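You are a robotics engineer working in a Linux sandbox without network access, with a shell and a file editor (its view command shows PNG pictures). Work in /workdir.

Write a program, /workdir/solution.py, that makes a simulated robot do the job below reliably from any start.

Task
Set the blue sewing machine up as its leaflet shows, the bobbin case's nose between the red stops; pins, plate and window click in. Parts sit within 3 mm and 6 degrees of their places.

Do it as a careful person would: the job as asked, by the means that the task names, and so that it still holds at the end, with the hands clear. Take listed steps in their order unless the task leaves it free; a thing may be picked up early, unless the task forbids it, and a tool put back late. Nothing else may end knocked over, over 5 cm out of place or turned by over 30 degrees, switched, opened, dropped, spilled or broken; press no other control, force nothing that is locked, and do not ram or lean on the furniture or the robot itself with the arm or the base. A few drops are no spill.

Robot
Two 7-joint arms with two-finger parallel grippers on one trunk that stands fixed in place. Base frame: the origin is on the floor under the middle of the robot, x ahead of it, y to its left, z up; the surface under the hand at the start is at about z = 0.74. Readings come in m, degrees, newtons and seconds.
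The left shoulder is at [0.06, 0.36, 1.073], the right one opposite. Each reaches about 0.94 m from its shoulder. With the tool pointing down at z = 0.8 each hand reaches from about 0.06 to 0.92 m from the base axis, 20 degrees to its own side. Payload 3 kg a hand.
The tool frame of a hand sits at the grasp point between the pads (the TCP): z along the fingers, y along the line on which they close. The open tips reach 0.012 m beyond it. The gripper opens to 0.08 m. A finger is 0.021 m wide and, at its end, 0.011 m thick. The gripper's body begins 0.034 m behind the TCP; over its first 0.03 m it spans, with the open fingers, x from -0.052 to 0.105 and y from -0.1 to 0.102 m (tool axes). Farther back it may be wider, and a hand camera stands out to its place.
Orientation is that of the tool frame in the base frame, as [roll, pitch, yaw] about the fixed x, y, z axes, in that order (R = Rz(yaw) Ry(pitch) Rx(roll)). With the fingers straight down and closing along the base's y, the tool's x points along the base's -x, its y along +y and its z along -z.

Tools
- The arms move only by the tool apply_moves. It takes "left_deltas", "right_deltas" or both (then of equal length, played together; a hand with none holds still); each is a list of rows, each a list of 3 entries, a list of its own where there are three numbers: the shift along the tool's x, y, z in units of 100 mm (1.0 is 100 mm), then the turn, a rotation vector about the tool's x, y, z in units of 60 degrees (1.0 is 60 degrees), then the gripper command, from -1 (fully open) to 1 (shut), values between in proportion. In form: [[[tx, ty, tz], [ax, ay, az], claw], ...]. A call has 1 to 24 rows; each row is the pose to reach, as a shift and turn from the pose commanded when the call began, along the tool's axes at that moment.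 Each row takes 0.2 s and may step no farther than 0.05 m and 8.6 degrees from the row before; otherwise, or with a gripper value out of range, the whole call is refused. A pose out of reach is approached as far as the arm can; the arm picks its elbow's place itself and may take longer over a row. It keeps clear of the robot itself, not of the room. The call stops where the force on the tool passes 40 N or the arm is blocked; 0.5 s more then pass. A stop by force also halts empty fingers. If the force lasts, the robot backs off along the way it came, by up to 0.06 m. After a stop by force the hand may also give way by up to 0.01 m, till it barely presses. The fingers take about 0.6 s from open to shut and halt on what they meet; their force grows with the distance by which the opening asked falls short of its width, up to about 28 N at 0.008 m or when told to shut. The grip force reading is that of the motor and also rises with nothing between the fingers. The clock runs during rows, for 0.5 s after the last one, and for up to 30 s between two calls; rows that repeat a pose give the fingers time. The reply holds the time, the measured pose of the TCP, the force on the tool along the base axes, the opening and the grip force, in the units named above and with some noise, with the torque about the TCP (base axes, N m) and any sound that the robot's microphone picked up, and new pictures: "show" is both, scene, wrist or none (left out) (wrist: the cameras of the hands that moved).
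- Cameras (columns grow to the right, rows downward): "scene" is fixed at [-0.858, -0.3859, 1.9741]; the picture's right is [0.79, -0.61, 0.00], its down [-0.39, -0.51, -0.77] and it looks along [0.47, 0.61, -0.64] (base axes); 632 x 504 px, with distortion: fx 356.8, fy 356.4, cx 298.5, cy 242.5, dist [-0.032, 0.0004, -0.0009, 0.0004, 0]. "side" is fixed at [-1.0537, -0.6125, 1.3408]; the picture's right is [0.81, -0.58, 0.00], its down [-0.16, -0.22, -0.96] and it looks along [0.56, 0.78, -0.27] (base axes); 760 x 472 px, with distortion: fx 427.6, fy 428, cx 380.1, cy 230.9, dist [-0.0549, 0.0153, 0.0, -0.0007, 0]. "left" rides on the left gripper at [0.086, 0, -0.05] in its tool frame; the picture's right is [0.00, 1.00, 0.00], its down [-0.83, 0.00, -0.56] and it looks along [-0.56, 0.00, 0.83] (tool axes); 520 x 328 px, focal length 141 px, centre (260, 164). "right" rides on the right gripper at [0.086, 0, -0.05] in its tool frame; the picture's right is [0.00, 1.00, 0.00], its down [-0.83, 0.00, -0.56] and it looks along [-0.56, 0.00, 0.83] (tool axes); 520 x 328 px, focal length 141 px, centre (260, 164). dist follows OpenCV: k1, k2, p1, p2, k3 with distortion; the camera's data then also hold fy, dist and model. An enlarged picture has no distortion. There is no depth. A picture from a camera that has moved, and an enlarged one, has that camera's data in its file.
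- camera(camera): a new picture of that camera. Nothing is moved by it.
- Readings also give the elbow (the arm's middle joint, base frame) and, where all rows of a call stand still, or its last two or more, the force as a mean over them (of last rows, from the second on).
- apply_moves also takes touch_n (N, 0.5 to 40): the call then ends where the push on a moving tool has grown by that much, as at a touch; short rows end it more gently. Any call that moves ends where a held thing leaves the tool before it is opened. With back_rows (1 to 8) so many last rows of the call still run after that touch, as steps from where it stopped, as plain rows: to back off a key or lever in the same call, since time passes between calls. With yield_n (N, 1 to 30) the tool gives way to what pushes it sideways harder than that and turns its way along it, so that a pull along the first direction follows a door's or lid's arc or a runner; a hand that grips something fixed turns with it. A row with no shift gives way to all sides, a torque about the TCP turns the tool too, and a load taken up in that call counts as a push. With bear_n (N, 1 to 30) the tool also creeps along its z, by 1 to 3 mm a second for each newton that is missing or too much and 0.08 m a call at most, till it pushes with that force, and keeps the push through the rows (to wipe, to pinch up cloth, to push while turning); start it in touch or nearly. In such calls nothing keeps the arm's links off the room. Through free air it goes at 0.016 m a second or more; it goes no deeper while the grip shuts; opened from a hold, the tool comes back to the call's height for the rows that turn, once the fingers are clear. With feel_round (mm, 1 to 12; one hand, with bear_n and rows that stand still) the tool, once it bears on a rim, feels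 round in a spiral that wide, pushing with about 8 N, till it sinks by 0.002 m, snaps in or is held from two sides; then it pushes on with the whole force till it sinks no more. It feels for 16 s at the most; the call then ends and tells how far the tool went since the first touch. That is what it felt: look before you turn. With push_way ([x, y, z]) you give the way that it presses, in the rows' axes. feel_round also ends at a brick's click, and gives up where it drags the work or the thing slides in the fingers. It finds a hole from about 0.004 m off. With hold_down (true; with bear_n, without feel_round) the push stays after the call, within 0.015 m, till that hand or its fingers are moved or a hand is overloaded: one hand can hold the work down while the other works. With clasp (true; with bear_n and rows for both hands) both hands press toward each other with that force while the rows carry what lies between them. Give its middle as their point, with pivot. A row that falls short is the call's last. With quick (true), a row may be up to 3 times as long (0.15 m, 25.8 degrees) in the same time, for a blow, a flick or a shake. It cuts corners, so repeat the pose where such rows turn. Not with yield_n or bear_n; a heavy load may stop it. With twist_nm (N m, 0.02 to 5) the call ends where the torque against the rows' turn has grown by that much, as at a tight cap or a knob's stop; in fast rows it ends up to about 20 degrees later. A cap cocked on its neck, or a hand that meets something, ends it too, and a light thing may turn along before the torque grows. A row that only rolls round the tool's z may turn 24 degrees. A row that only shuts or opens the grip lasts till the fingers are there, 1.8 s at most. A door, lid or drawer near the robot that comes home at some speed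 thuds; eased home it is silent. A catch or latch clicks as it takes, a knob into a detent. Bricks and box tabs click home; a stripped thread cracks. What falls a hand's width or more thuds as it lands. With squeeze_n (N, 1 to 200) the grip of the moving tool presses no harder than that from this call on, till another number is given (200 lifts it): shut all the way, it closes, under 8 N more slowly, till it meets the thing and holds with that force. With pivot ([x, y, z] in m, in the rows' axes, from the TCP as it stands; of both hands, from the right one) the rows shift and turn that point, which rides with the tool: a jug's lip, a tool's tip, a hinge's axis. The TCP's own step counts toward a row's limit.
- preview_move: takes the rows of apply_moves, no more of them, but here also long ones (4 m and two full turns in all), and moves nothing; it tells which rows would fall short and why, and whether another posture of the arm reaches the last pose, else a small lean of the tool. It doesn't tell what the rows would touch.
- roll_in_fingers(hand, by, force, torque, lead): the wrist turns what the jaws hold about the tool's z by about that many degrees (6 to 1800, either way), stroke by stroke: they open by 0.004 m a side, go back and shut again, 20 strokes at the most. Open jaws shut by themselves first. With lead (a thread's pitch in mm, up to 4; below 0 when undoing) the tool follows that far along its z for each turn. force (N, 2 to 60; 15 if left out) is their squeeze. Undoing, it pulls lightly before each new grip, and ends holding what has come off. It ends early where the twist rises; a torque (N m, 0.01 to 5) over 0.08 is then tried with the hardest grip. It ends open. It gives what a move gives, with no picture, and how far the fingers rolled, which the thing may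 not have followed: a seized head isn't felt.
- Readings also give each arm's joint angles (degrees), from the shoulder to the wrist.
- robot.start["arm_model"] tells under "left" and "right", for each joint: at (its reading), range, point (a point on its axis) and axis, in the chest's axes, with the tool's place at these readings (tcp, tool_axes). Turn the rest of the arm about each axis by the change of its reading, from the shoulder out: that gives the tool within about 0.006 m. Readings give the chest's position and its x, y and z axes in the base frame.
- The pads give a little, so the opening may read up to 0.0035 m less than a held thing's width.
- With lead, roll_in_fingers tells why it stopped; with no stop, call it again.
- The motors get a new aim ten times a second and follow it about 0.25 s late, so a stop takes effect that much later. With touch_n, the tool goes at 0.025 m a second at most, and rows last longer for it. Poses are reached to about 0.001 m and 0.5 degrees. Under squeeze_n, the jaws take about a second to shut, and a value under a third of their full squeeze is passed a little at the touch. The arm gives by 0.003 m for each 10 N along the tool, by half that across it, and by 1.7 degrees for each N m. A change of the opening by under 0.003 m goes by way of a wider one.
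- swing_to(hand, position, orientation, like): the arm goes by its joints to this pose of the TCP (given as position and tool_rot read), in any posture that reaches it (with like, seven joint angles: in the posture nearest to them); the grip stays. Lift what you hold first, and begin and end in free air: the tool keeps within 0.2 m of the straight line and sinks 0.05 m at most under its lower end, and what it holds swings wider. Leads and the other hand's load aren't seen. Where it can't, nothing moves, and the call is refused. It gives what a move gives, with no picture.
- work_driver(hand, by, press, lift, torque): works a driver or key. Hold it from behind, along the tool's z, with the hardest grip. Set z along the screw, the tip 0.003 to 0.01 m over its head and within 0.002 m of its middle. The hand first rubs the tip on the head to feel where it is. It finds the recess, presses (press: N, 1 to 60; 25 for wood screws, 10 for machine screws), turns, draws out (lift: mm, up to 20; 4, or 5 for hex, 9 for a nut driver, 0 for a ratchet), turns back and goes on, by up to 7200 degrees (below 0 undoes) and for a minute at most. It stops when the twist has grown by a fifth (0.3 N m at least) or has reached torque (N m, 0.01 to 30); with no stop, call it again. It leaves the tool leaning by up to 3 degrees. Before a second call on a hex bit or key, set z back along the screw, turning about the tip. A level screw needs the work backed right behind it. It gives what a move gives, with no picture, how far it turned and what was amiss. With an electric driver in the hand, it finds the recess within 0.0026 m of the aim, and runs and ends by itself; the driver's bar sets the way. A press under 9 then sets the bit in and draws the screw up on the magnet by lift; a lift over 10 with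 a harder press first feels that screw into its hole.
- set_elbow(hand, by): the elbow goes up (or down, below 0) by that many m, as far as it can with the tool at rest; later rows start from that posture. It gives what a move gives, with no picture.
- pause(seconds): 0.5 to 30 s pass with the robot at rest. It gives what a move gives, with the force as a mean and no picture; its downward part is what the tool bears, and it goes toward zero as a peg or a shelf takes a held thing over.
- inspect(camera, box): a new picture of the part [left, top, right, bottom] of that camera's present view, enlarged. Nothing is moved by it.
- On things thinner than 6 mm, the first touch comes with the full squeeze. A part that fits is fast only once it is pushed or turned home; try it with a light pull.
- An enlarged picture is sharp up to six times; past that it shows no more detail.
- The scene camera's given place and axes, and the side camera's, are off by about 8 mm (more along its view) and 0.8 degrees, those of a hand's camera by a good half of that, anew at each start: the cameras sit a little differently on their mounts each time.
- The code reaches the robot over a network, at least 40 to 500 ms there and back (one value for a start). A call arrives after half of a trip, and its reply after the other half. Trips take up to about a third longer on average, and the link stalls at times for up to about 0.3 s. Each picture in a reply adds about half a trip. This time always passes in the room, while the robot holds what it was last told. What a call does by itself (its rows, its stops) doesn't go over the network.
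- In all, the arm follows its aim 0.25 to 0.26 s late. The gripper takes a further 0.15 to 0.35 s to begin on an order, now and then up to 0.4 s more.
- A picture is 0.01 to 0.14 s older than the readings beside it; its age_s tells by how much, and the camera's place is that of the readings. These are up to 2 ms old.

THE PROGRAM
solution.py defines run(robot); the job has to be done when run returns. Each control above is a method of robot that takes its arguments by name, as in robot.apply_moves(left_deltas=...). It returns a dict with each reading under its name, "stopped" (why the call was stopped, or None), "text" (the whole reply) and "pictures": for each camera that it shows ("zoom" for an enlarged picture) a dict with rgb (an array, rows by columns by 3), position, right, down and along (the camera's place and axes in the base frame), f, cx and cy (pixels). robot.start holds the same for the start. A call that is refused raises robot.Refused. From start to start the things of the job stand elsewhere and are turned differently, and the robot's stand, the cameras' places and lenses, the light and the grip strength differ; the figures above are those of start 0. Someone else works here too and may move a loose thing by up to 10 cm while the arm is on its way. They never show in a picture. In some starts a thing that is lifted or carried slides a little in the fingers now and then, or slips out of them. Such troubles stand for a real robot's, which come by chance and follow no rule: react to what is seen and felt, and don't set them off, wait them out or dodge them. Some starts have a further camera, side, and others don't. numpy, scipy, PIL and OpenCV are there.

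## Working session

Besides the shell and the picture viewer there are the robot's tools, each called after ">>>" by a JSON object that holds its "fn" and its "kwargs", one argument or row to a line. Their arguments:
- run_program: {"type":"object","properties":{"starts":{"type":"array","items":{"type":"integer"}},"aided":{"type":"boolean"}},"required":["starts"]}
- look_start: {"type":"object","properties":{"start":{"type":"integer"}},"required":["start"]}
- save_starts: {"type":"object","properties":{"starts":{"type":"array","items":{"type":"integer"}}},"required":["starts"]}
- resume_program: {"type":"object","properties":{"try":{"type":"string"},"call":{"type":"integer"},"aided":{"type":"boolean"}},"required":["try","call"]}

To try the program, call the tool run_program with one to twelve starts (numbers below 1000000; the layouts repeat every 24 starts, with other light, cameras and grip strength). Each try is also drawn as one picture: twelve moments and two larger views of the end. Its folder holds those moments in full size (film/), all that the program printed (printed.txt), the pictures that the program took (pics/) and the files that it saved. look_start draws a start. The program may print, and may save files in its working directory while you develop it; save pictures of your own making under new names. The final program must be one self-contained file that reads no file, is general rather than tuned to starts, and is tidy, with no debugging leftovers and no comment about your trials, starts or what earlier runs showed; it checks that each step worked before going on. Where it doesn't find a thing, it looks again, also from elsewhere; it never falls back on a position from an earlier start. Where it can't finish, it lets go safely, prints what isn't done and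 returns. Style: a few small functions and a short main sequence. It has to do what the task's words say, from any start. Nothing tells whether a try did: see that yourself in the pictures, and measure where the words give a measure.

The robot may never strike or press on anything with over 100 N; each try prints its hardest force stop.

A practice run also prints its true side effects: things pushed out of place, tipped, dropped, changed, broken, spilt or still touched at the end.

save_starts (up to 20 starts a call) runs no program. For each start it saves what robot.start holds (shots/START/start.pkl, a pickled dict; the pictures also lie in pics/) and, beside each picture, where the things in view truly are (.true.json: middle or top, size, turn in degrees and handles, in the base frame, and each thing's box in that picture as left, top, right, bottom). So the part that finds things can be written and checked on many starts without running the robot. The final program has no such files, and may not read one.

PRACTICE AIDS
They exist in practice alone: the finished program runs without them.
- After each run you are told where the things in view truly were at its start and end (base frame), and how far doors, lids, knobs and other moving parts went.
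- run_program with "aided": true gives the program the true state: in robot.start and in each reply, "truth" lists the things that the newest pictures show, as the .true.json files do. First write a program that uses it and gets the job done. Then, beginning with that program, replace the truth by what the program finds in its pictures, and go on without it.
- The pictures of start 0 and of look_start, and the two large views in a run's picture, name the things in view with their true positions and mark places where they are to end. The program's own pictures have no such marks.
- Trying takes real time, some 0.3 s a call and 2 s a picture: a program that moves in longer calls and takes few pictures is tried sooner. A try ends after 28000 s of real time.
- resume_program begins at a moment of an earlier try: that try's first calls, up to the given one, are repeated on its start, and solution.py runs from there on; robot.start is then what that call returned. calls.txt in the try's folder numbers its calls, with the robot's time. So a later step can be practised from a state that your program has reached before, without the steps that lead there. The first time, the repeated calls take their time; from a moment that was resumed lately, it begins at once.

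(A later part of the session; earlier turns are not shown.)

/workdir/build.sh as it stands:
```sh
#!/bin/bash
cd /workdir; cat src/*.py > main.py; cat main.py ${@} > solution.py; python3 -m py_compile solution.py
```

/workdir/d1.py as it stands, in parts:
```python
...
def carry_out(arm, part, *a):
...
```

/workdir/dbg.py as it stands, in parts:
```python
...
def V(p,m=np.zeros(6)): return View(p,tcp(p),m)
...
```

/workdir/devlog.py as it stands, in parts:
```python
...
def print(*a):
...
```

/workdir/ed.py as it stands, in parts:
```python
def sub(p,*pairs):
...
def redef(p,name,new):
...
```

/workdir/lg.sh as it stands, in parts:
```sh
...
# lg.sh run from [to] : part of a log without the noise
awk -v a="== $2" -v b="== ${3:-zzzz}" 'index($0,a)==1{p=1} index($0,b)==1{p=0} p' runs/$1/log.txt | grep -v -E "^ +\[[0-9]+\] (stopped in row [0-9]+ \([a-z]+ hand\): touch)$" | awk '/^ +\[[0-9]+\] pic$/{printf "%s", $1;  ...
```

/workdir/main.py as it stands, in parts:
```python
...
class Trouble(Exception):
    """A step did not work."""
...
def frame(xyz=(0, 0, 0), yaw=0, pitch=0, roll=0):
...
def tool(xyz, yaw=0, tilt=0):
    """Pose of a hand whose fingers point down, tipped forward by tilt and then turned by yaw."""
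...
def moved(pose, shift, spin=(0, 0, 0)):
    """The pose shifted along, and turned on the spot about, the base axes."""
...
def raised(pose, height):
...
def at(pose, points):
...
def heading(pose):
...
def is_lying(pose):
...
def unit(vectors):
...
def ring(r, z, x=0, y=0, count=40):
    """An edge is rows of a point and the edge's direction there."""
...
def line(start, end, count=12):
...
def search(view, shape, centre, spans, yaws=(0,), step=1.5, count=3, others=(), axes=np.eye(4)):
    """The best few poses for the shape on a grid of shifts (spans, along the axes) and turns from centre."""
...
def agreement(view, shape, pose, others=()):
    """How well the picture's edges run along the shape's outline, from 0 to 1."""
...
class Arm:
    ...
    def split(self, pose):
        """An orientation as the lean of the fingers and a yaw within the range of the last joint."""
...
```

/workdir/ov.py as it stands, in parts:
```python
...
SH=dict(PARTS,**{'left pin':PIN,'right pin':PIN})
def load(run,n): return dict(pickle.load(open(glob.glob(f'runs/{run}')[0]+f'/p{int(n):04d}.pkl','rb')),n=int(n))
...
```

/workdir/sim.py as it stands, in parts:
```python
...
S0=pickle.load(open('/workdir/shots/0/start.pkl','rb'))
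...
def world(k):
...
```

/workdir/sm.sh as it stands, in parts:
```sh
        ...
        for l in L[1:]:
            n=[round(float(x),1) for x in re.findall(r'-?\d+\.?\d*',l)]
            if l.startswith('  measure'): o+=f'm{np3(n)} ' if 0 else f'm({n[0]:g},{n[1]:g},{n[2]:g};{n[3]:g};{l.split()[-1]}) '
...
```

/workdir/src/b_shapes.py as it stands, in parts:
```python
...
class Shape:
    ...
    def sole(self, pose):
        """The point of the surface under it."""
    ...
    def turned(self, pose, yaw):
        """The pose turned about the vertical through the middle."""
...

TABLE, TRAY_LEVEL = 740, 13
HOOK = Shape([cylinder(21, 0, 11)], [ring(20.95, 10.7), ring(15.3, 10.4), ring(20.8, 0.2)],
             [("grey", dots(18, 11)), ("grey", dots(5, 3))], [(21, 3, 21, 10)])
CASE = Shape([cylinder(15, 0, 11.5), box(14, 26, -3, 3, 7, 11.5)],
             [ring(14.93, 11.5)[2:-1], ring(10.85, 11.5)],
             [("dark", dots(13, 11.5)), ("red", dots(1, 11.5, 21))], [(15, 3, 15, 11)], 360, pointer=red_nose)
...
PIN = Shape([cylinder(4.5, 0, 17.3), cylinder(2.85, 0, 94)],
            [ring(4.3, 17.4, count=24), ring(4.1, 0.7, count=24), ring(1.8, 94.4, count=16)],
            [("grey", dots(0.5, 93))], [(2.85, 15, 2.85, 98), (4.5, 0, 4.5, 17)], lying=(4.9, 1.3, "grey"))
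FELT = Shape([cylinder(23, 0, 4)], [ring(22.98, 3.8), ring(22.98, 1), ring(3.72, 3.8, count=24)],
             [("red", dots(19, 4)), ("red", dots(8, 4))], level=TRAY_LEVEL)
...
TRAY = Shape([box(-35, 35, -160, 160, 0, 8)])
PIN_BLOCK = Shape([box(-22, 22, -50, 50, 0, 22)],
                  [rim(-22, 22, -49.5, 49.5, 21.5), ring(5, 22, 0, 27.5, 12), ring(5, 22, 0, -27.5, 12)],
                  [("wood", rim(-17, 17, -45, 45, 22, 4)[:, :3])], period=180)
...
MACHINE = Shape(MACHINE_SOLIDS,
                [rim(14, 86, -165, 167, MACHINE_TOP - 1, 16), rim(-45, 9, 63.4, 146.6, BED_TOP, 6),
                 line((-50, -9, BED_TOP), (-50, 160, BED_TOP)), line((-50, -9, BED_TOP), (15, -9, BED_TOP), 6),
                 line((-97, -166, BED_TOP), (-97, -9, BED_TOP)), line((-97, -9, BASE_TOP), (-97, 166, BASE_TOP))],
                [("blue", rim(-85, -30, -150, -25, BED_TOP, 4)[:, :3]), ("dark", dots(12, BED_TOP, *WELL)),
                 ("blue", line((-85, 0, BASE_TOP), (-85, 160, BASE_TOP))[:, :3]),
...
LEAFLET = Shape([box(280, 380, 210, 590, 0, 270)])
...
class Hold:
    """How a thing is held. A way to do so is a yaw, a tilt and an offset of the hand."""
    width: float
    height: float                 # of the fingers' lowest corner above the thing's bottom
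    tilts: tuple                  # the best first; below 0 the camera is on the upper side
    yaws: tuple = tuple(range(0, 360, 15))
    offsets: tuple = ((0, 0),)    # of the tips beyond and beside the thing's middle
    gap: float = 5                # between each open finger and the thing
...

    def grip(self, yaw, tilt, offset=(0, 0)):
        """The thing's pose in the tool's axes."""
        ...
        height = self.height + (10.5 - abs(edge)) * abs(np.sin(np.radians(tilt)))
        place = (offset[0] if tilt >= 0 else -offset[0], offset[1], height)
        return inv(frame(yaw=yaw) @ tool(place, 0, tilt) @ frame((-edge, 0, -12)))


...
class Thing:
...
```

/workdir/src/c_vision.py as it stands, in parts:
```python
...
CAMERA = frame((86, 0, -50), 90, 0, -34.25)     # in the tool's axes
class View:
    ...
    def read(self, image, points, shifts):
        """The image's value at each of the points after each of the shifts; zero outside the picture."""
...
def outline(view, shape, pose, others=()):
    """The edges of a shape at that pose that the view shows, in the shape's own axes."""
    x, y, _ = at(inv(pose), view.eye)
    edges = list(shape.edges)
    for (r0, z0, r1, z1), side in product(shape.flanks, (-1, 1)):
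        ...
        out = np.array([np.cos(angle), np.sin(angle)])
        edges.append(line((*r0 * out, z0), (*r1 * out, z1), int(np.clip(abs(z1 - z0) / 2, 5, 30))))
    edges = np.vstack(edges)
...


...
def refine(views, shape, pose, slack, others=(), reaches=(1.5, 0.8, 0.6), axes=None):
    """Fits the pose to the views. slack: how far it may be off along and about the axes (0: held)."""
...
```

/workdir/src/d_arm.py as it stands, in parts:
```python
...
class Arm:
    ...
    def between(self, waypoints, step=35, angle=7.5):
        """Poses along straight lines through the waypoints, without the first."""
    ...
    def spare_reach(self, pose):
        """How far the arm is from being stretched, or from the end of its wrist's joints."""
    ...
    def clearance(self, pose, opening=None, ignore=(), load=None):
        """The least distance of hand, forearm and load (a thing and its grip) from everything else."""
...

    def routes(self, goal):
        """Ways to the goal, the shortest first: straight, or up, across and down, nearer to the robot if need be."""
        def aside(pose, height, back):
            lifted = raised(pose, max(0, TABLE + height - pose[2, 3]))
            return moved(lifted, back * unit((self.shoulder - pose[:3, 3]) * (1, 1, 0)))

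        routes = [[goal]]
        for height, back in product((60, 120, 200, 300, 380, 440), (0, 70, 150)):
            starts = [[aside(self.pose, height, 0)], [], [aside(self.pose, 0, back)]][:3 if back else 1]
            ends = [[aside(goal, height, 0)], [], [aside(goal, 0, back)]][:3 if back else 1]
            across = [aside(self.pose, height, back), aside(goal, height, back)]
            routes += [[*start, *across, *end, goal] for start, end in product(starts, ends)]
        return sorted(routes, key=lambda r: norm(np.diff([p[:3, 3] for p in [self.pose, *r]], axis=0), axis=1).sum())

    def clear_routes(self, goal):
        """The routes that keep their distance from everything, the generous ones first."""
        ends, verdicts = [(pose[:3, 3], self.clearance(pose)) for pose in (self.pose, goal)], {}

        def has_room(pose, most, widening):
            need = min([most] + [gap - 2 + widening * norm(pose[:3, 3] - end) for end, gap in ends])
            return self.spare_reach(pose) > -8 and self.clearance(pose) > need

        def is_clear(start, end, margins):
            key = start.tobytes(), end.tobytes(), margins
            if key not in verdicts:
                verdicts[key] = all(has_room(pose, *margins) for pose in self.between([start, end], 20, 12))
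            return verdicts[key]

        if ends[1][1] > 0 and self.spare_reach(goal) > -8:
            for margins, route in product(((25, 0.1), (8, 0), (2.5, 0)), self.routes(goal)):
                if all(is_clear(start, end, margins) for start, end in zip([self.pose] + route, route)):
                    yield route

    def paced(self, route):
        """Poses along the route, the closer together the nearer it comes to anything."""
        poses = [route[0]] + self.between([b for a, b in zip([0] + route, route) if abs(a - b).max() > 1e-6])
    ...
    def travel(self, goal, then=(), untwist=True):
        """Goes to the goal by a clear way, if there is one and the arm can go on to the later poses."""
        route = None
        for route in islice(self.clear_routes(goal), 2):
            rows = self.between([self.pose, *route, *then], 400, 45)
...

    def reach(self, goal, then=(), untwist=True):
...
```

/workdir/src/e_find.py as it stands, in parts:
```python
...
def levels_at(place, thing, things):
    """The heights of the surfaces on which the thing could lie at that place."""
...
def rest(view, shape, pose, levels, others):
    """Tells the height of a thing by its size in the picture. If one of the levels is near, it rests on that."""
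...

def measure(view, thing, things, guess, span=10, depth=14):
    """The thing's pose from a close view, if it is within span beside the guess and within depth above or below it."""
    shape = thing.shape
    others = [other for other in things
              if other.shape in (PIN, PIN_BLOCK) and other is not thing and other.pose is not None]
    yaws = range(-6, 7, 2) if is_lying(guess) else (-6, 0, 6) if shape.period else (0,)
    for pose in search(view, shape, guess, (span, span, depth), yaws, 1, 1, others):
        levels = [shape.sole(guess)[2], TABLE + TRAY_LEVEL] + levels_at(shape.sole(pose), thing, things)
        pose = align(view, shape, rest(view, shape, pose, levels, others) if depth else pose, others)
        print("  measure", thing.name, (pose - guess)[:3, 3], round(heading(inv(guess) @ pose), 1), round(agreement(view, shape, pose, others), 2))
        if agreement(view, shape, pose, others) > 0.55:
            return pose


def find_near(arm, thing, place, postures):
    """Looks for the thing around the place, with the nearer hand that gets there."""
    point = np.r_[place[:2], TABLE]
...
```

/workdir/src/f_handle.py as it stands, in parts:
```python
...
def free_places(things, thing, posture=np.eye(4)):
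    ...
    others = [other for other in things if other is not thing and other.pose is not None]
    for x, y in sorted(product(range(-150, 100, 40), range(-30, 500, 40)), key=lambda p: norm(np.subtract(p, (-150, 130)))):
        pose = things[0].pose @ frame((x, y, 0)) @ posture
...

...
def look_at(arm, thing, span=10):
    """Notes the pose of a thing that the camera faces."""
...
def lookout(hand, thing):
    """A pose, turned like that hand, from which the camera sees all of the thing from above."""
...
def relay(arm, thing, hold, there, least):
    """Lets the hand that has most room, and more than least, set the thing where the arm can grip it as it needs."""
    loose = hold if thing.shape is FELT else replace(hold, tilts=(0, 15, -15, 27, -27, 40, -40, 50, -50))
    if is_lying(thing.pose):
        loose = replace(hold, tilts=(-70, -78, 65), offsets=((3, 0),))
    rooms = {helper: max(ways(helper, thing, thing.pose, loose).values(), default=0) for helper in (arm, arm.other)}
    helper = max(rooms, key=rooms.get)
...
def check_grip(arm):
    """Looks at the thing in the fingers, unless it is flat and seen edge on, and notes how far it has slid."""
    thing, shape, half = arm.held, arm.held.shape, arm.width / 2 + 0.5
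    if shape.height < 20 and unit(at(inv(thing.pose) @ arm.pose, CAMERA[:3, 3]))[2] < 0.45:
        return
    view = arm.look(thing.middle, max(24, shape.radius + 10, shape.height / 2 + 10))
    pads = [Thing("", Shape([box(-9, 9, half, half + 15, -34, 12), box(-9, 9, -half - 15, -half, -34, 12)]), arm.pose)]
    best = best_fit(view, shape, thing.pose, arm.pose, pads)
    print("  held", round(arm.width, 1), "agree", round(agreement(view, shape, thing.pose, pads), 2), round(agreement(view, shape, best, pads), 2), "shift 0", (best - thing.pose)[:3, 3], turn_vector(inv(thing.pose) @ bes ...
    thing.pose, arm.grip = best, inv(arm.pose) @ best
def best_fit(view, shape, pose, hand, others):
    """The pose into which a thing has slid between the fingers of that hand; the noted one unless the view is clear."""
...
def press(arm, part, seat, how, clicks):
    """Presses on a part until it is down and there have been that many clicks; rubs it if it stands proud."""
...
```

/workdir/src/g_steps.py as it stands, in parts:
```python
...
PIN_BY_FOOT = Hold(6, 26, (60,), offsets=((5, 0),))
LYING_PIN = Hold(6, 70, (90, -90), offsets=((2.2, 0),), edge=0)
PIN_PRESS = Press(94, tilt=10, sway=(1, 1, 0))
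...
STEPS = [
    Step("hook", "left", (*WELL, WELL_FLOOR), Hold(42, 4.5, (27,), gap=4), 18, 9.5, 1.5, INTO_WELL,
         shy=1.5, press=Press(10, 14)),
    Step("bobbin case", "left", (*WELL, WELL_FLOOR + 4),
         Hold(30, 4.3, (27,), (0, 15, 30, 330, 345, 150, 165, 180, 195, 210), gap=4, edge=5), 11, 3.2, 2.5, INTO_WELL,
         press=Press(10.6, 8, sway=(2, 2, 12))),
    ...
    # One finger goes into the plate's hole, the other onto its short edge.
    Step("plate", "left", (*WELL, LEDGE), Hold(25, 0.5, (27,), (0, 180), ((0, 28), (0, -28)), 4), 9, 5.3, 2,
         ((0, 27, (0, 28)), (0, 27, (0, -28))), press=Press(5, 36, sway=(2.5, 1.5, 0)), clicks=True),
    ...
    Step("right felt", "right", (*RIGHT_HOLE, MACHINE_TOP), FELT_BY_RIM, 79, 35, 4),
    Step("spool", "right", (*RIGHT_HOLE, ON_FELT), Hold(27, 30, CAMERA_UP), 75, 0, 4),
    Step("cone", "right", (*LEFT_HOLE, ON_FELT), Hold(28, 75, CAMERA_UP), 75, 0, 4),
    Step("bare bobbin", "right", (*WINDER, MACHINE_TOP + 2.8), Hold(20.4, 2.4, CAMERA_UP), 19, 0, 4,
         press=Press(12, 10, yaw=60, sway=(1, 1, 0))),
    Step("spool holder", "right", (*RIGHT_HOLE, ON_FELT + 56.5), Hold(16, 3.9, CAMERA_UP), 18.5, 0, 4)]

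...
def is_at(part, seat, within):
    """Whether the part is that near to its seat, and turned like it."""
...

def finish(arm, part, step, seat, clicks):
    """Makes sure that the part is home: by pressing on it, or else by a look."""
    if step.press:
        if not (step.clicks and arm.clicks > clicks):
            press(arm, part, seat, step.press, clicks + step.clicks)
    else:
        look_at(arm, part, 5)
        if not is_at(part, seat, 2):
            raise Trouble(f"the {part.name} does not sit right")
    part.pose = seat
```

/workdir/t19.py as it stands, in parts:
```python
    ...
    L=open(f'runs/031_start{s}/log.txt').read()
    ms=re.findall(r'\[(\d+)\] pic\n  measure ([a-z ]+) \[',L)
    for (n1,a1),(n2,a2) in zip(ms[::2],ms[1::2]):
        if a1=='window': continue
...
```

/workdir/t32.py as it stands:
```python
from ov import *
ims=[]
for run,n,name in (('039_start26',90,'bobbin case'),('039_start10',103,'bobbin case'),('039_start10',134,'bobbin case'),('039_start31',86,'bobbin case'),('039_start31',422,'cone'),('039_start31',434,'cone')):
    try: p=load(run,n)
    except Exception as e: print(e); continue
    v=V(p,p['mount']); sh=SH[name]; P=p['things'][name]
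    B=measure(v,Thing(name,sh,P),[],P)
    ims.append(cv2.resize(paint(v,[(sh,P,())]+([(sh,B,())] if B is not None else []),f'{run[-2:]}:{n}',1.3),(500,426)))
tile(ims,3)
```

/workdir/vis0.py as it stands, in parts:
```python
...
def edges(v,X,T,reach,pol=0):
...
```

View /workdir/v/a.png

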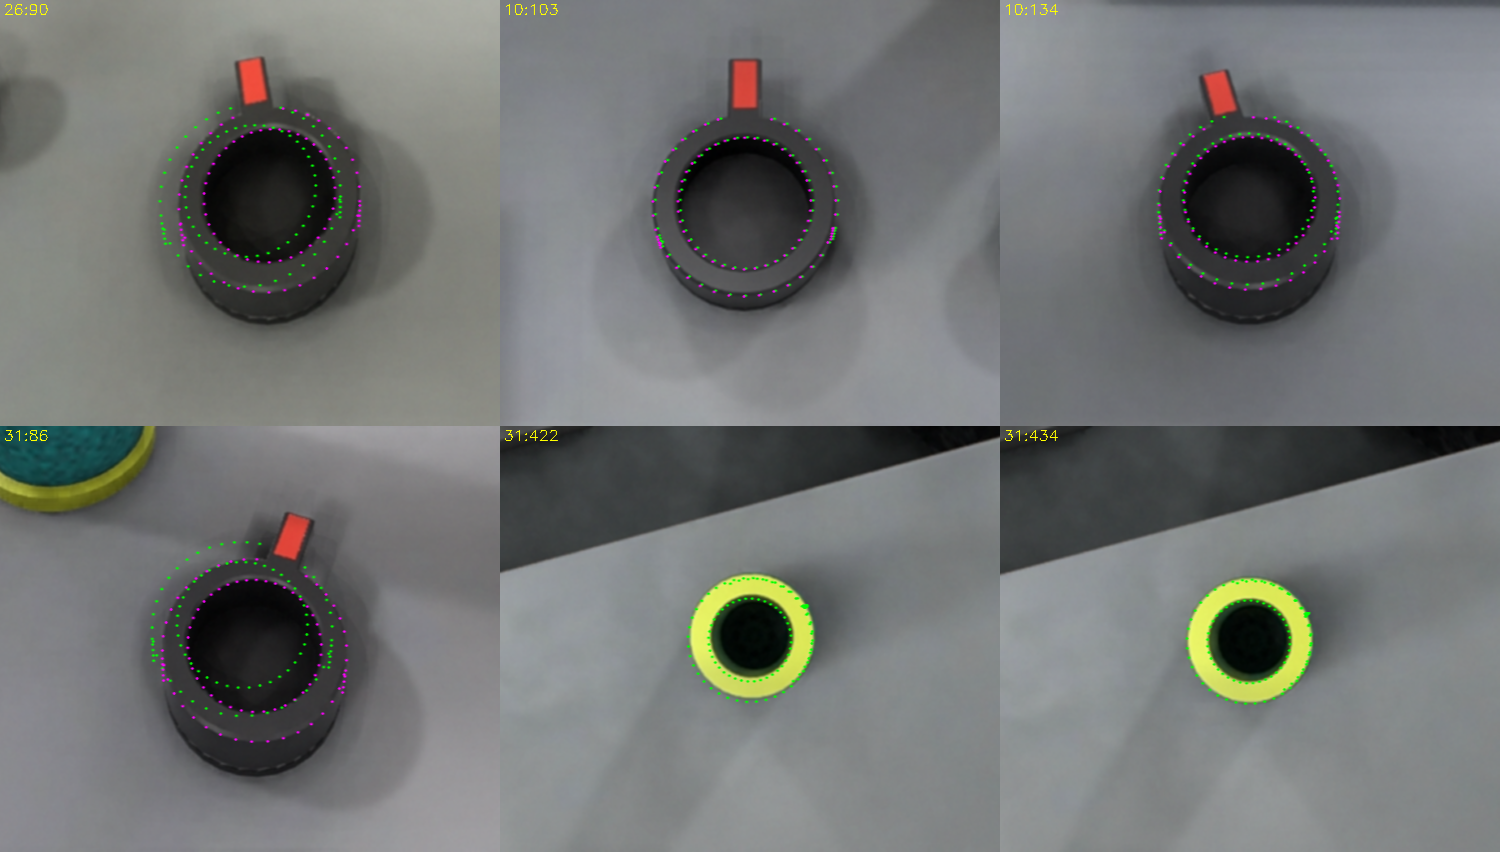

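```bash
cd /workdir && python3 - <<'E'
from ed import *
sub('src/c_vision.py','''    x, y, _ = at(inv(pose), view.eye)
''','''    x, y, z = at(inv(pose), view.eye)
''','''        edges.append(line((*r0 * out, z0), (*r1 * out, z1), int(np.clip(abs(z1 - z0) / 2, 5, 30))))''',
'''        length = (z1 - z0) * max(0, np.hypot(x, y) - r0) / norm((x, y, z - (z0 + z1) / 2))
        edges.append(line((*r0 * out, z0), (*r1 * out, z1), int(min(length / 1.2, 30))))''')
redef('src/d_arm.py','    routes','''
    def routes(self, goal):
        """Ways to the goal: straight, or across at some height, nearer to the robot at either end if need be."""
        def exits(pose, height):
            level = raised(pose, TABLE + height - pose[2, 3])
            yield from ([], [level])
            for back in np.outer((70, 110, 160), unit((self.shoulder - pose[:3, 3]) * (1, 1, 0))):
                yield from ([moved(pose, back), moved(level, back)], [moved(level, back)])

        return sorted(([*start, *end[::-1], goal] for height in (70, 100, 130, 170, 220, 300, 380, 440)
                       for start, end in product(exits(self.pose, height), exits(goal, height))), key=self.cost)

    def cost(self, route):
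        """A route's length. With a load, it counts the more the higher it runs and the nearer to the table's edge."""
        corners = np.array([pose[:3, 3] for pose in (self.pose, *route)])
        x, _, z = np.linspace(corners[:-1], corners[1:], 7).T
        danger = 0
        if self.held:
            danger = (z - TABLE) / 60 * (1 + (85 / np.maximum(x - self.things[0].pose[0, 3] - TABLE_EDGE, 10)) ** 2)
        return (norm(np.diff(corners, axis=0), axis=1)[:, None] * (1 + danger * np.ones(7))).mean(1).sum() + len(route)
''')
redef('src/d_arm.py','    clear_routes','''
    def clear_routes(self, goal):
        """The routes that keep their distance from everything, the generous ones first."""
        ends, gaps, verdicts = [(pose[:3, 3], self.clearance(pose)) for pose in (self.pose, goal)], {}, {}

        def has_room(pose, most, widening):
            if (key := pose.round(3).tobytes()) not in gaps:
                gaps[key] = self.clearance(pose) if self.spare_reach(pose) > -8 else -99
            return gaps[key] > min([most] + [gap - 2 + widening * norm(pose[:3, 3] - end) for end, gap in ends])

        def is_clear(start, end, margins):
            if (key := (start.tobytes(), end.tobytes(), margins)) not in verdicts:
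                poses = self.between([start, end], 20, 12)
                verdicts[key] = all(has_room(pose, *margins) for pose in poses[::-4] + poses)
            return verdicts[key]

        if ends[1][1] > 0 and self.spare_reach(goal) > -8:
            for margins, route in product(((20, 0.1), (8, 0), (2.5, 0)), self.routes(goal)):
                if all(is_clear(start, end, margins) for start, end in zip([self.pose] + route, route)):
                    yield route
''')
sub('src/d_arm.py','''        route = None
        for route in islice(self.clear_routes(goal), 2):''','''        route = None
        for route in islice(self.clear_routes(goal), 0, 17, 8):''')
sub('src/b_shapes.py','TABLE, TRAY_LEVEL = 740, 13','TABLE, TRAY_LEVEL = 740, 13\nTABLE_EDGE = -200     # from the machine\'s middle',
'''offsets: tuple = ((0, 0),)    # of the tips beyond and beside the thing's middle''','''offsets: tuple = ((0, 0, 0),)     # of the tips: beyond and beside the thing's middle, and above that height''',
'''def grip(self, yaw, tilt, offset=(0, 0)):''','''def grip(self, yaw, tilt, offset=(0, 0, 0)):''','offset[1], height)','offset[1], offset[2] + height)')
import re
for f in ('src/f_handle.py','src/g_steps.py'):
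    s=open(f).read()
    for a in ('(0, 0)','(5, 0)','(2.2, 0)','(3, 0)','(0, 28)','(0, -28)','(30, 0)','(40, 0)'):
        s=s.replace(a,a[:-1]+', 0)')
    open(f,'w').write(s)
sub('src/f_handle.py','np.subtract(p, (-150, 130))','np.subtract(p, (-70, 215))',
'''    loose = hold if thing.shape is FELT else replace(hold, tilts=(0, 15, -15, 27, -27, 40, -40, 50, -50))
''','''    loose = hold if thing.shape is FELT else replace(hold, tilts=(0, 15, -15, 27, -27, 40, -40, 50, -50))
    if 8 < thing.shape.height < 20 and thing.pose[2, 3] > TABLE + 30:
        loose = replace(loose, offsets=((0, 0, thing.shape.height - hold.height - 3.7),))
''')
sub('src/g_steps.py','75, 0, 4','75, 1, 4','19, 0, 4','19, 1, 4','18.5, 0, 4','18.5, 1, 4')
redef('src/g_steps.py','finish','''
def finish(arm, part, step, seat, clicks):
    """Makes sure that the part is home, by pressing on it, by a look or both."""
    if step.press and not (step.clicks and arm.clicks > clicks):
        press(arm, part, seat, step.press, clicks + step.clicks)
    if part.shape is CASE:
        arm.reach(lookout(arm.pose, part))
    if part.shape is CASE or not step.press:
        look_at(arm, part, 5)
        if not is_at(part, seat, 2):
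            raise Trouble(f"the {part.name} does not sit right")
    part.pose = seat
''')
sub('src/f_handle.py','''    """Looks at the thing in the fingers, unless it is flat and seen edge on, and notes how far it has slid."""
    thing, shape, half = arm.held, arm.held.shape, arm.width / 2 + 0.5
    if shape.height < 20 and unit(at(inv(thing.pose) @ arm.pose, CAMERA[:3, 3]))[2] < 0.45:
        return
''','''    """Looks at the thing in the fingers and notes how far it has slid and turned."""
    thing, shape, half = arm.held, arm.held.shape, arm.width / 2 + 0.5
''','''    best = best_fit(view, shape, thing.pose, arm.pose, pads)
''','''    is_edge_on = shape.height < 20 and unit(at(inv(thing.pose), view.eye))[2] < 0.45
    best = thing.pose if is_edge_on else best_fit(view, shape, thing.pose, arm.pose, pads)
    if shape is CASE:
        best = point(view, shape, best, 40)
''')
redef('src/c_vision.py','align','''
def point(view, shape, pose, span):
    """The pose turned by up to span, to where the shape's pointer shows."""
    for span, step in ((span, 3), (3, 0.5)):
        turns = [pose @ frame(yaw=yaw) for yaw in np.arange(-span, span, step)]
        pose = max(turns, key=lambda turned: shape.pointer(view, turned))
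    return pose


def align(view, shape, pose, others=(), reaches=(1.5, 0.8, 0.6)):
    """Fits the place and turn of a thing that rests on something level."""
    has_turn = is_lying(pose) or shape.period > 0 and not shape.pointer
    pose = refine([view], shape, pose, (3, 3, 0, 0, 0, 5 * has_turn), others, reaches)
    return point(view, shape, pose, shape.period / 2) if shape.pointer else pose
''')
sub('src/c_vision.py','def point(view','def pointed(view','return point(view','return pointed(view')
sub('src/f_handle.py','best = point(view','best = pointed(view')
E
./build.sh devlog.py d1.py; grep -n "0, 0, 0)" src/f_handle.py src/g_steps.py | cut -c1-170; python3 t32.py
cat > fake.py <<'E'
"planner-only dry runs: fake.py layouts..."
from sim import *
import sys,time
from multiprocessing import Pool
REN={'case':'bobbin case','wound':'wound bobbin','bare':'bare bobbin','holder':'spool holder','felt':'left felt','felt2':'right felt','pin':'left pin','pin2':'right pin','block':'pin block'}
class Bot:
    start=S0
    def preview_move(s,**k): return {'text':''}
    def swing_to(s,**k): return None
LOG=[]; OUT=[]
def play(self,poses,**o):
    for P in poses:
        if self.held:
            M=self.things[0].pose; a=self.pose[:3,3]; LOG.append((norm(P[:3,3]-a),*at(inv(M),(P@self.grip)[:3,3])))
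        self.pose=P
    if self.held: self.held.pose=self.pose@self.grip
    self.width=max(self.opening,self.held.w if self.held else 0)
def close_on(arm,thing,hold,grip): arm.opening=0; thing.w=arm.width=hold.width-1; arm.held,arm.grip=thing,inv(arm.pose)@thing.pose
def finish(arm,part,step,seat,clicks): part.pose=seat
_note=Arm.note
def note(self,r):
    if r is None: self.pose=tool((570,430*self.sign,TABLE+400)); OUT.append('swing')
    else: _note(self,r)
def find_again(arm,thing,seat): raise Trouble('again')
Arm.play=play; Arm.note=note; Arm.is_twisted=lambda s:False
main.close_on=close_on; main.finish=finish; main.look_at=lambda *a:None; main.check_grip=lambda *a:None; main.find_again=find_again
def pr(*a):
    if len(a)>1 and a[1]=='way': OUT.append(f'{a[0].strip() or ""}')
    if len(a)>2 and a[2]=='way': OUT.append(f'{a[1][0]}{a[3][0]}/{a[3][1]}:{a[4]:.0f}')
    if str(a[0]).startswith('Trying'): OUT.append('!!'+a[0][13:])
main.print=pr
def setup(k):
    L,R,T=world(k); L.other,R.other=R,L; L.robot=R.robot=Bot()
    if 'pin2' not in T:
        T['pin2']=Thing('pin2',PIN,T['pin'].pose@frame((0,-55,0))); L.things.append(T['pin2'])
    for t in L.things: t.name=REN.get(t.name,t.name)
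    T={t.name:t for t in L.things}
    L.pose=tool((570,430,1140)); R.pose=tool((570,-430,1140))
    return L,R,T
def one(k):
    L,R,T=setup(k); lines=[]; t0=time.process_time()
    for st in STEPS:
        LOG.clear(); OUT.clear(); seat=T['machine'].pose@frame(st.seat)
        try: main.carry_out(L if st.side=='left' else R,T[st.name],st,seat)
        except Trouble as e:
            OUT.append('FAIL'); T[st.name].pose=seat
            for a in L,R: a.held=None; a.pose=tool((570,430*a.sign,1140))
        g=np.array(LOG) if LOG else np.zeros((1,4))
        lines.append(f"{st.name[-9:]:9s} len {g[:,0].sum():4.0f} high {g[g[:,3]>130,0].sum():4.0f} zmax {g[:,3].max():3.0f} xmin {g[:,1].min():4.0f} "+' '.join(OUT))
    return f'-- {k} cpu {time.process_time()-t0:.0f}\n'+'\n'.join(lines)
if __name__=='__main__':
    with Pool(2) as P:
        for r in P.imap(one,[int(a) for a in sys.argv[1:]]): print(r)
E
OMP_NUM_THREADS=1 python3 fake.py 10 0
```

```text
src/f_handle.py:169:    unslid = refine([view], shape, pose, (0, 1, 0, 0, 0, 0), others, axes=pivot)
src/g_steps.py:20:INTO_WELL, CAMERA_UP = ((0, 27, (0, 0, 0)),), (-35, -27, -45)
src/g_steps.py:41:    Step("attachment", "left", (*PEGS, BASE_TOP + 1.7), Hold(42.3, 42.6, (0, 10), (90, 270), ((30, 0, 0), (40, 0, 0))),
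src/g_steps.py:42:         14, 6, 12, ((270, 10, (40, 0, 0)), (270, 0, (30, 0, 0))), lean=10, press=Press(51.9)),
src/g_steps.py:70:    lower(arm, seat @ frame((-step.lean / 10, 0, 0), pitch=-step.lean), step.entry, step.leave, step.shy)
  measure bobbin case [ 0.65 -3.22  0.  ] 11.0 0.89
  measure bobbin case [ 0.09 -0.4   0.  ] 0.5 0.79
  measure bobbin case [ 12.99   2.32 -20.53] 10.0 0.66
  measure bobbin case [-0.16 -4.02  0.  ] 10.0 0.93
  measure cone [-0.65  0.61  0.  ] -0.0 0.99
  measure cone [-0.24  0.32  0.  ] -0.0 0.99multiprocessing.pool.RemoteTraceback: 
"""
Traceback (most recent call last):
  File "/workdir/fake.py", line 44, in one
    try: main.carry_out(L if st.side=='left' else R,T[st.name],st,seat)
         ~~~~~~~~~~~~~~^^^^^^^^^^^^^^^^^^^^^^^^^^^^^^^^^^^^^^^^^^^^^^^^
  File "/workdir/main.py", line 1307, in carry_out
    bring(arm, part, step, seat)
    ~~~~~^^^^^^^^^^^^^^^^^^^^^^^
  File "/workdir/main.py", line 1248, in bring
    lower(arm, seat @ frame((-step.lean / 10, 0, 0), pitch=-step.lean), step.entry, step.leave, step.shy)
    ~~~~~^^^^^^^^^^^^^^^^^^^^^^^^^^^^^^^^^^^^^^^^^^^^^^^^^^^^^^^^^^^^^^^^^^^^^^^^^^^^^^^^^^^^^^^^^^^^^^^^
  File "/workdir/main.py", line 1107, in lower
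    print("  lowered", (arm.pose - hand)[:3, 3])
    ~~~~~^^^^^^^^^^^^^^^^^^^^^^^^^^^^^^^^^^^^^^^
  File "/workdir/fake.py", line 28, in pr
    if len(a)>1 and a[1]=='way': OUT.append(f'{a[0].strip() or ""}')
                    ^^^^^^^^^^^
ValueError: The truth value of an array with more than one element is ambiguous. Use a.any() or a.all()
"""

The above exception was the direct cause of the following exception:

Traceback (most recent call last):
  File "/workdir/fake.py", line 53, in <module>
    for r in P.imap(one,[int(a) for a in sys.argv[1:]]): print(r)
             ~~~~~~^^^^^^^^^^^^^^^^^^^^^^^^^^^^^^^^^^^^
ValueError: The truth value of an array with more than one element is ambiguous. Use a.any() or a.all()
```

```bash
cd /workdir && python3 - <<'E'
from ed import *
redef('src/e_find.py','measure','''
def measure(view, thing, things, guess, span=10, depth=14):
    """The thing's pose from a close view, if it is within span beside the guess and within depth above or below it."""
    shape, best = thing.shape, (0.55, None)
    others = [other for other in things
              if other.shape in (PIN, PIN_BLOCK) and other is not thing and other.pose is not None]
    yaws = range(-6, 7, 2) if is_lying(guess) else (-6, 0, 6) if shape.period else (0,)
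    for reach in sorted({0, depth}):
        for pose in search(view, shape, guess, (span, span, reach), yaws, 1, 2, others):
            levels = [shape.sole(guess)[2], TABLE + TRAY_LEVEL] + levels_at(shape.sole(pose), thing, things)
            pose = align(view, shape, rest(view, shape, pose, levels, others) if reach else pose, others)
            score = agreement(view, shape, pose, others) - 0.01 * min(abs(pose - guess)[2, 3], 8)
            best = max(best, (score, pose), key=lambda item: item[0])
    print("  measure", thing.name, *(["9 9 9 9"] if best[1] is None else [(best[1] - guess)[:3, 3], round(heading(inv(guess) @ best[1]), 1)]), round(best[0], 2))
    return best[1]
''')
sub('src/b_shapes.py','[ring(14.93, 11.5)[2:-1], ring(10.85, 11.5)]','[ring(14.93, 11.5)[2:-1], ring(10.85, 11.5), ring(14.8, 0.3)]')
sub('fake.py','''    if len(a)>1 and a[1]=='way': OUT.append(f'{a[0].strip() or ""}')
    if len(a)>2 and a[2]=='way':''','''    if len(a)>2 and str(a[2])=='way':''')
E
./build.sh devlog.py d1.py; cat > reg.py <<'E'
"reg.py runs... : redo the close measurements, show those that differ from the log or score low"
from ov import *
import re,sys,main
from multiprocessing import Pool
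sc=[]; main.print=lambda *a: sc.append(a[-1])
SH['pin block']=PIN_BLOCK
def one(job):
    run,n,name,old=job; p=load(run,n); P=p['things'][name]
    if P is None: return None
    v=V(p,p['mount']); things=[Thing(k,SH.get(k,{'machine':MACHINE,'tray':TRAY,'leaflet':LEAFLET}.get(k)),q) for k,q in p['things'].items()]
    t=[t for t in things if t.name==name][0]
    B=measure(v,t,things,P,10,0 if 'pin' in name else 14)
    return run,n,name,old,None if B is None else np.r_[(B-P)[:3,3],heading(inv(P)@B),sc[-1]]
jobs=[(d.split('/')[1],int(m[1]),m[2],np.array([float(x) for x in re.findall(r'-?\d+\.?\d*',m[3])])) for a in sys.argv[1:] for d in sorted(glob.glob(f'runs/{a}*')) for m in re.finditer(r'\[(\d+)\] pic\n  measure ([a-z ]+) (\[.*)',open(d+'/log.txt').read())]
with Pool(2) as P: R=[r for r in P.map(one,jobs) if r]
low={}
for run,n,name,old,new in R:
    low.setdefault(name.replace('left ','').replace('right ',''),[]).append(0 if new is None else new[4])
    if new is None or norm(new[:3]-old[:3])>0.7 or abs(new[3]-old[3])>2.1: print(run,n,name,old,new)
for k,v in low.items(): print(k,len(v),np.sort(v)[:4],np.median(v))
E
OMP_NUM_THREADS=1 python3 reg.py 035 038 039; OMP_NUM_THREADS=1 python3 fake.py 10 0
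```

```text
035_start0 266 right pin [-3.83  1.05  7.   -0.    0.83] [-2.    0.11  0.   -0.    0.78]
035_start0 302 left pin [-4.14 -0.2   7.    0.    0.79] [-1.92 -0.03  0.    0.    0.8 ]
035_start0 319 left pin [10.09  7.54 33.75  0.    0.24] None
035_start0 326 left pin [ 7.54  7.37 31.68  0.    0.24] None
035_start0 333 left pin [ 1.71  8.58 33.17  0.    0.2 ] None
035_start0 340 left pin [ 7.63  8.13 35.68  0.    0.23] None
035_start3 238 right pin [-0.96  2.6   7.   -0.    0.86] [-0.55  0.49  0.   -0.    0.8 ]
038_start0 388 left felt [-0.33 -0.32 -0.7  -0.    0.88] [-0.67 -0.31  0.   -0.    0.88]
038_start0 412 right felt [ 0.51 -0.13 -0.7  -0.    0.89] [ 0.23 -0.13  0.   -0.    0.9 ]
039_start10 385 left felt [ 0.39  0.11 -0.7  -0.    0.89] [ 0.07  0.12  0.   -0.    0.89]
039_start10 429 right felt [ 0.92  0.61 -0.7  -0.    0.93] [ 0.61  0.62  0.   -0.    0.93]
039_start26 341 left felt [-1.1  -0.03 -0.7  -0.    0.89] [-1.44 -0.02  0.   -0.    0.89]
039_start31 336 left felt [ 0.21 -0.37 -0.7   0.    0.91] [-0.14 -0.39  0.    0.    0.91]
039_start31 377 right felt [ 0.63 -0.22 -0.7   0.    0.93] [ 0.3  -0.23  0.    0.    0.93]
039_start31 422 cone [-0.51  3.09 22.95 -0.    0.46] [-0.65  0.61  0.   -0.    0.99]
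039_start31 458 cone [ 0.66  2.55 22.63 -0.    0.44] [-0.89  0.44  0.   -0.    0.99]
039_start31 470 cone [-1.94  3.41 13.   -0.    0.35] [-0.39  0.6   0.   -0.    0.99]
hook 7 [0.72 0.87 0.87 0.89] 0.89
bobbin case 10 [0.75 0.82 0.84 0.85] 0.89
wound bobbin 6 [0.8  0.82 0.85 0.87] 0.86
plate 8 [0.92 0.94 0.96 0.97] 0.97
window 7 [0.89 0.91 0.92 0.93] 0.93
attachment 8 [0.68 0.72 0.73 0.73] 0.73
pin 15 [0. 0. 0. 0.] 0.8
felt 23 [0.88 0.89 0.89 0.9 ] 0.93
spool 10 [0.86 0.87 0.87 0.89] 0.93
cone 14 [0.93 0.93 0.93 0.94] 0.97
bare bobbin 3 [0.86 0.89 0.89] 0.89
spool holder 2 [0.77 0.89] 0.8300000000000001
-- 10 cpu 45
hook      len  551 high    0 zmax 110 xmin  -78 l255/27:12
bbin case len  419 high    0 zmax 110 xmin -150 l0/0:8 l0/27:7
nd bobbin len  341 high    0 zmax  83 xmin -153 l30/27:7
plate     len  865 high  261 zmax 160 xmin -135 l0/-15:4 l180/27:4
window    len  501 high    0 zmax  94 xmin  -51 l0/27:2
ttachment len  743 high    0 zmax 116 xmin -128 l90/0:12
right pin len  758 high  560 zmax 265 xmin  -90 l0/40:12
left pin  len  694 high  502 zmax 263 xmin  -90 l0/40:12
left felt len  901 high  464 zmax 337 xmin  -70 l30/0:5 r90/-10:3
ight felt len  909 high  533 zmax 337 xmin  -70 l0/0:5 r90/-10:3
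spool     len  729 high  518 zmax 337 xmin -141 r120/-35:12
cone      len 1146 high  560 zmax 349 xmin  -70 l0/0:12 r120/-35:12
re bobbin len  892 high  789 zmax 294 xmin -114 r150/-45:11
ol holder len  838 high  564 zmax 337 xmin -158 r285/-45:6
-- 0 cpu 47
hook      len  285 high    0 zmax  83 xmin -105 l210/27:12
bbin case len  382 high    0 zmax 110 xmin  -88 l0/27:12
nd bobbin len  420 high    0 zmax  83 xmin  -97 l45/27:12
plate     len  524 high    0 zmax 114 xmin  -74 l0/27:6
window    len  479 high    0 zmax  94 xmin  -37 l0/27:2
ttachment len  675 high    0 zmax  52 xmin -151 l90/10:10
right pin len  811 high  573 zmax 265 xmin  -90 l330/40:12
left pin  len  726 high  508 zmax 265 xmin  -90 l0/40:12
left felt len  871 high  491 zmax 368 xmin  -70 l30/0:5 r315/0:12
ight felt len  762 high  658 zmax 366 xmin  -24 r180/-10:4
spool     len  951 high  597 zmax 394 xmin  -70 l105/15:11 r105/-35:12
cone      len 1082 high  464 zmax 349 xmin  -70 l90/0:12 r90/-35:12
re bobbin len  996 high  630 zmax 280 xmin -121 r240/-45:9
ol holder len  702 high  599 zmax 337 xmin  -87 r120/-35:12
```

```bash
cd /workdir && cat > t33.py <<'E'
from fake import *
_p=Arm.paced
def paced(self,route):
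    if self.held:
        M=inv(self.things[0].pose); OUT.append('\n      '+' '.join(str(tuple(int(v) for v in at(M,(P@self.grip)[:3,3]))).replace(' ','') for P in route)+f' yaw {self.split(route[0])[3]:.0f}>{self.split(route[-1])[3]:.0f}')
    return _p(self,route)
Arm.paced=paced
with Pool(2) as P:
    for r in P.map(one,[int(a) for a in sys.argv[1:]]): print(r)
E
OMP_NUM_THREADS=1 python3 t33.py 10 0 | grep -A100 -E "^right pin" | grep -v -E "^(hook|bbin|nd bob|plate|window|ttach)" | head -70
```

```text
right pin len  758 high  560 zmax 265 xmin  -90 l0/40:12 
      (126,282,45) (59,301,75) (-90,255,189) yaw -7>-90 
      (-90,255,189) (-90,255,259) (52,-60,260) yaw 90>-30
left pin  len  694 high  502 zmax 263 xmin  -90 l0/40:12 
      (133,337,45) (-90,255,189) yaw -7>-90 
      (-90,255,189) (-90,255,259) (52,20,261) yaw 90>-15
left felt len  901 high  464 zmax 337 xmin  -70 l30/0:5 
      (20,410,53) (-70,210,57) (-70,210,25) yaw 30>-60 r90/-10:3 
      (-70,210,40) (-70,210,286) (52,20,337) yaw 90>135
ight felt len  909 high  533 zmax 337 xmin  -70 l0/0:5 
      (20,340,53) (-70,210,57) (-70,210,25) yaw 0>-60 r90/-10:3 
      (-70,210,40) (-70,210,286) (52,-60,337) yaw 90>105
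spool     len  729 high  518 zmax 337 xmin -141 r120/-35:12 
      (-141,291,39) (-16,-74,254) (-16,-74,337) (52,-60,337) yaw 133>180
cone      len 1146 high  560 zmax 349 xmin  -70 l0/0:12 
      (-62,616,40) (-62,616,43) (-70,210,25) yaw -75>0 r120/-35:12 
      (-70,210,39) (-70,210,349) (52,20,337) yaw 120>135
re bobbin len  892 high  789 zmax 294 xmin -114 r150/-45:11 
      (-66,397,39) (-114,347,281) (-30,-135,281) (39,-128,279) yaw 210>-90
ol holder len  838 high  564 zmax 337 xmin -158 r285/-45:6 
      (-158,498,39) (-16,-74,280) (-16,-74,337) (51,-60,337) yaw 221>180
-- 0 cpu 43
      (-94,268,39) (-104,172,80) (-104,172,83) (-18,105,83) yaw -62>0
      (-88,376,39) (-73,148,110) (-18,105,80) yaw -107>0
      (-97,427,39) (-73,148,80) (-73,148,83) (-18,105,83) yaw 30>0
      (31,515,52) (-74,146,114) (-18,105,94) yaw 0>0
      (31,435,52) (-36,448,51) (-18,105,93) yaw 0>0
      (153,463,40) (45,482,43) (-150,153,44) (-73,75,52) yaw -88>-91
right pin len  811 high  573 zmax 265 xmin  -90 l330/40:12 
      (181,247,45) (79,287,75) (-90,255,189) yaw -26>-90 
      (-90,255,189) (-90,255,259) (52,-60,261) yaw 90>-30
left pin  len  726 high  508 zmax 265 xmin  -90 l0/40:12 
      (178,301,45) (-90,255,189) yaw 4>-90 
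      (-90,255,189) (-90,255,259) (52,20,260) yaw 90>-30
left felt len  871 high  491 zmax 368 xmin  -70 l30/0:5 
      (32,380,53) (-70,250,25) yaw 30>-75 r315/0:12 
      (-70,250,40) (-54,-9,367) (52,20,337) yaw -45>0
ight felt len  762 high  658 zmax 366 xmin  -24 r180/-10:4 
      (31,310,53) (-24,268,366) (52,-60,337) yaw 180>0
spool     len  951 high  597 zmax 394 xmin  -70 l105/15:11 
      (53,215,40) (-43,266,25) (-70,250,25) yaw -88>-135 r105/-35:12 
      (-70,250,39) (-56,-76,394) (52,-60,337) yaw 105>180
cone      len 1082 high  464 zmax 349 xmin  -70 l90/0:12 
      (146,598,40) (-70,250,25) yaw -167>0 r90/-35:12 
      (-70,250,39) (-15,1,349) (52,20,337) yaw 90>105
re bobbin len  996 high  630 zmax 280 xmin -121 r240/-45:9 
      (-94,523,39) (-120,-134,201) (-120,-134,279) (39,-128,279) yaw 215>-90
ol holder len  702 high  599 zmax 337 xmin  -87 r120/-35:12 
      (-28,204,39) (-86,166,280) (-17,-70,280) (-17,-70,337) (52,-60,337) yaw 98>180
```

```bash
cd /workdir && ./build.sh devlog.py d1.py && sed -i 's/with Pool(2) as P:\n        for r/XX/' fake.py && (OMP_NUM_THREADS=1 nohup nice python3 fake.py $(seq 1 23) > fake.out 2>&1 &)
```

```text
(no output)
```

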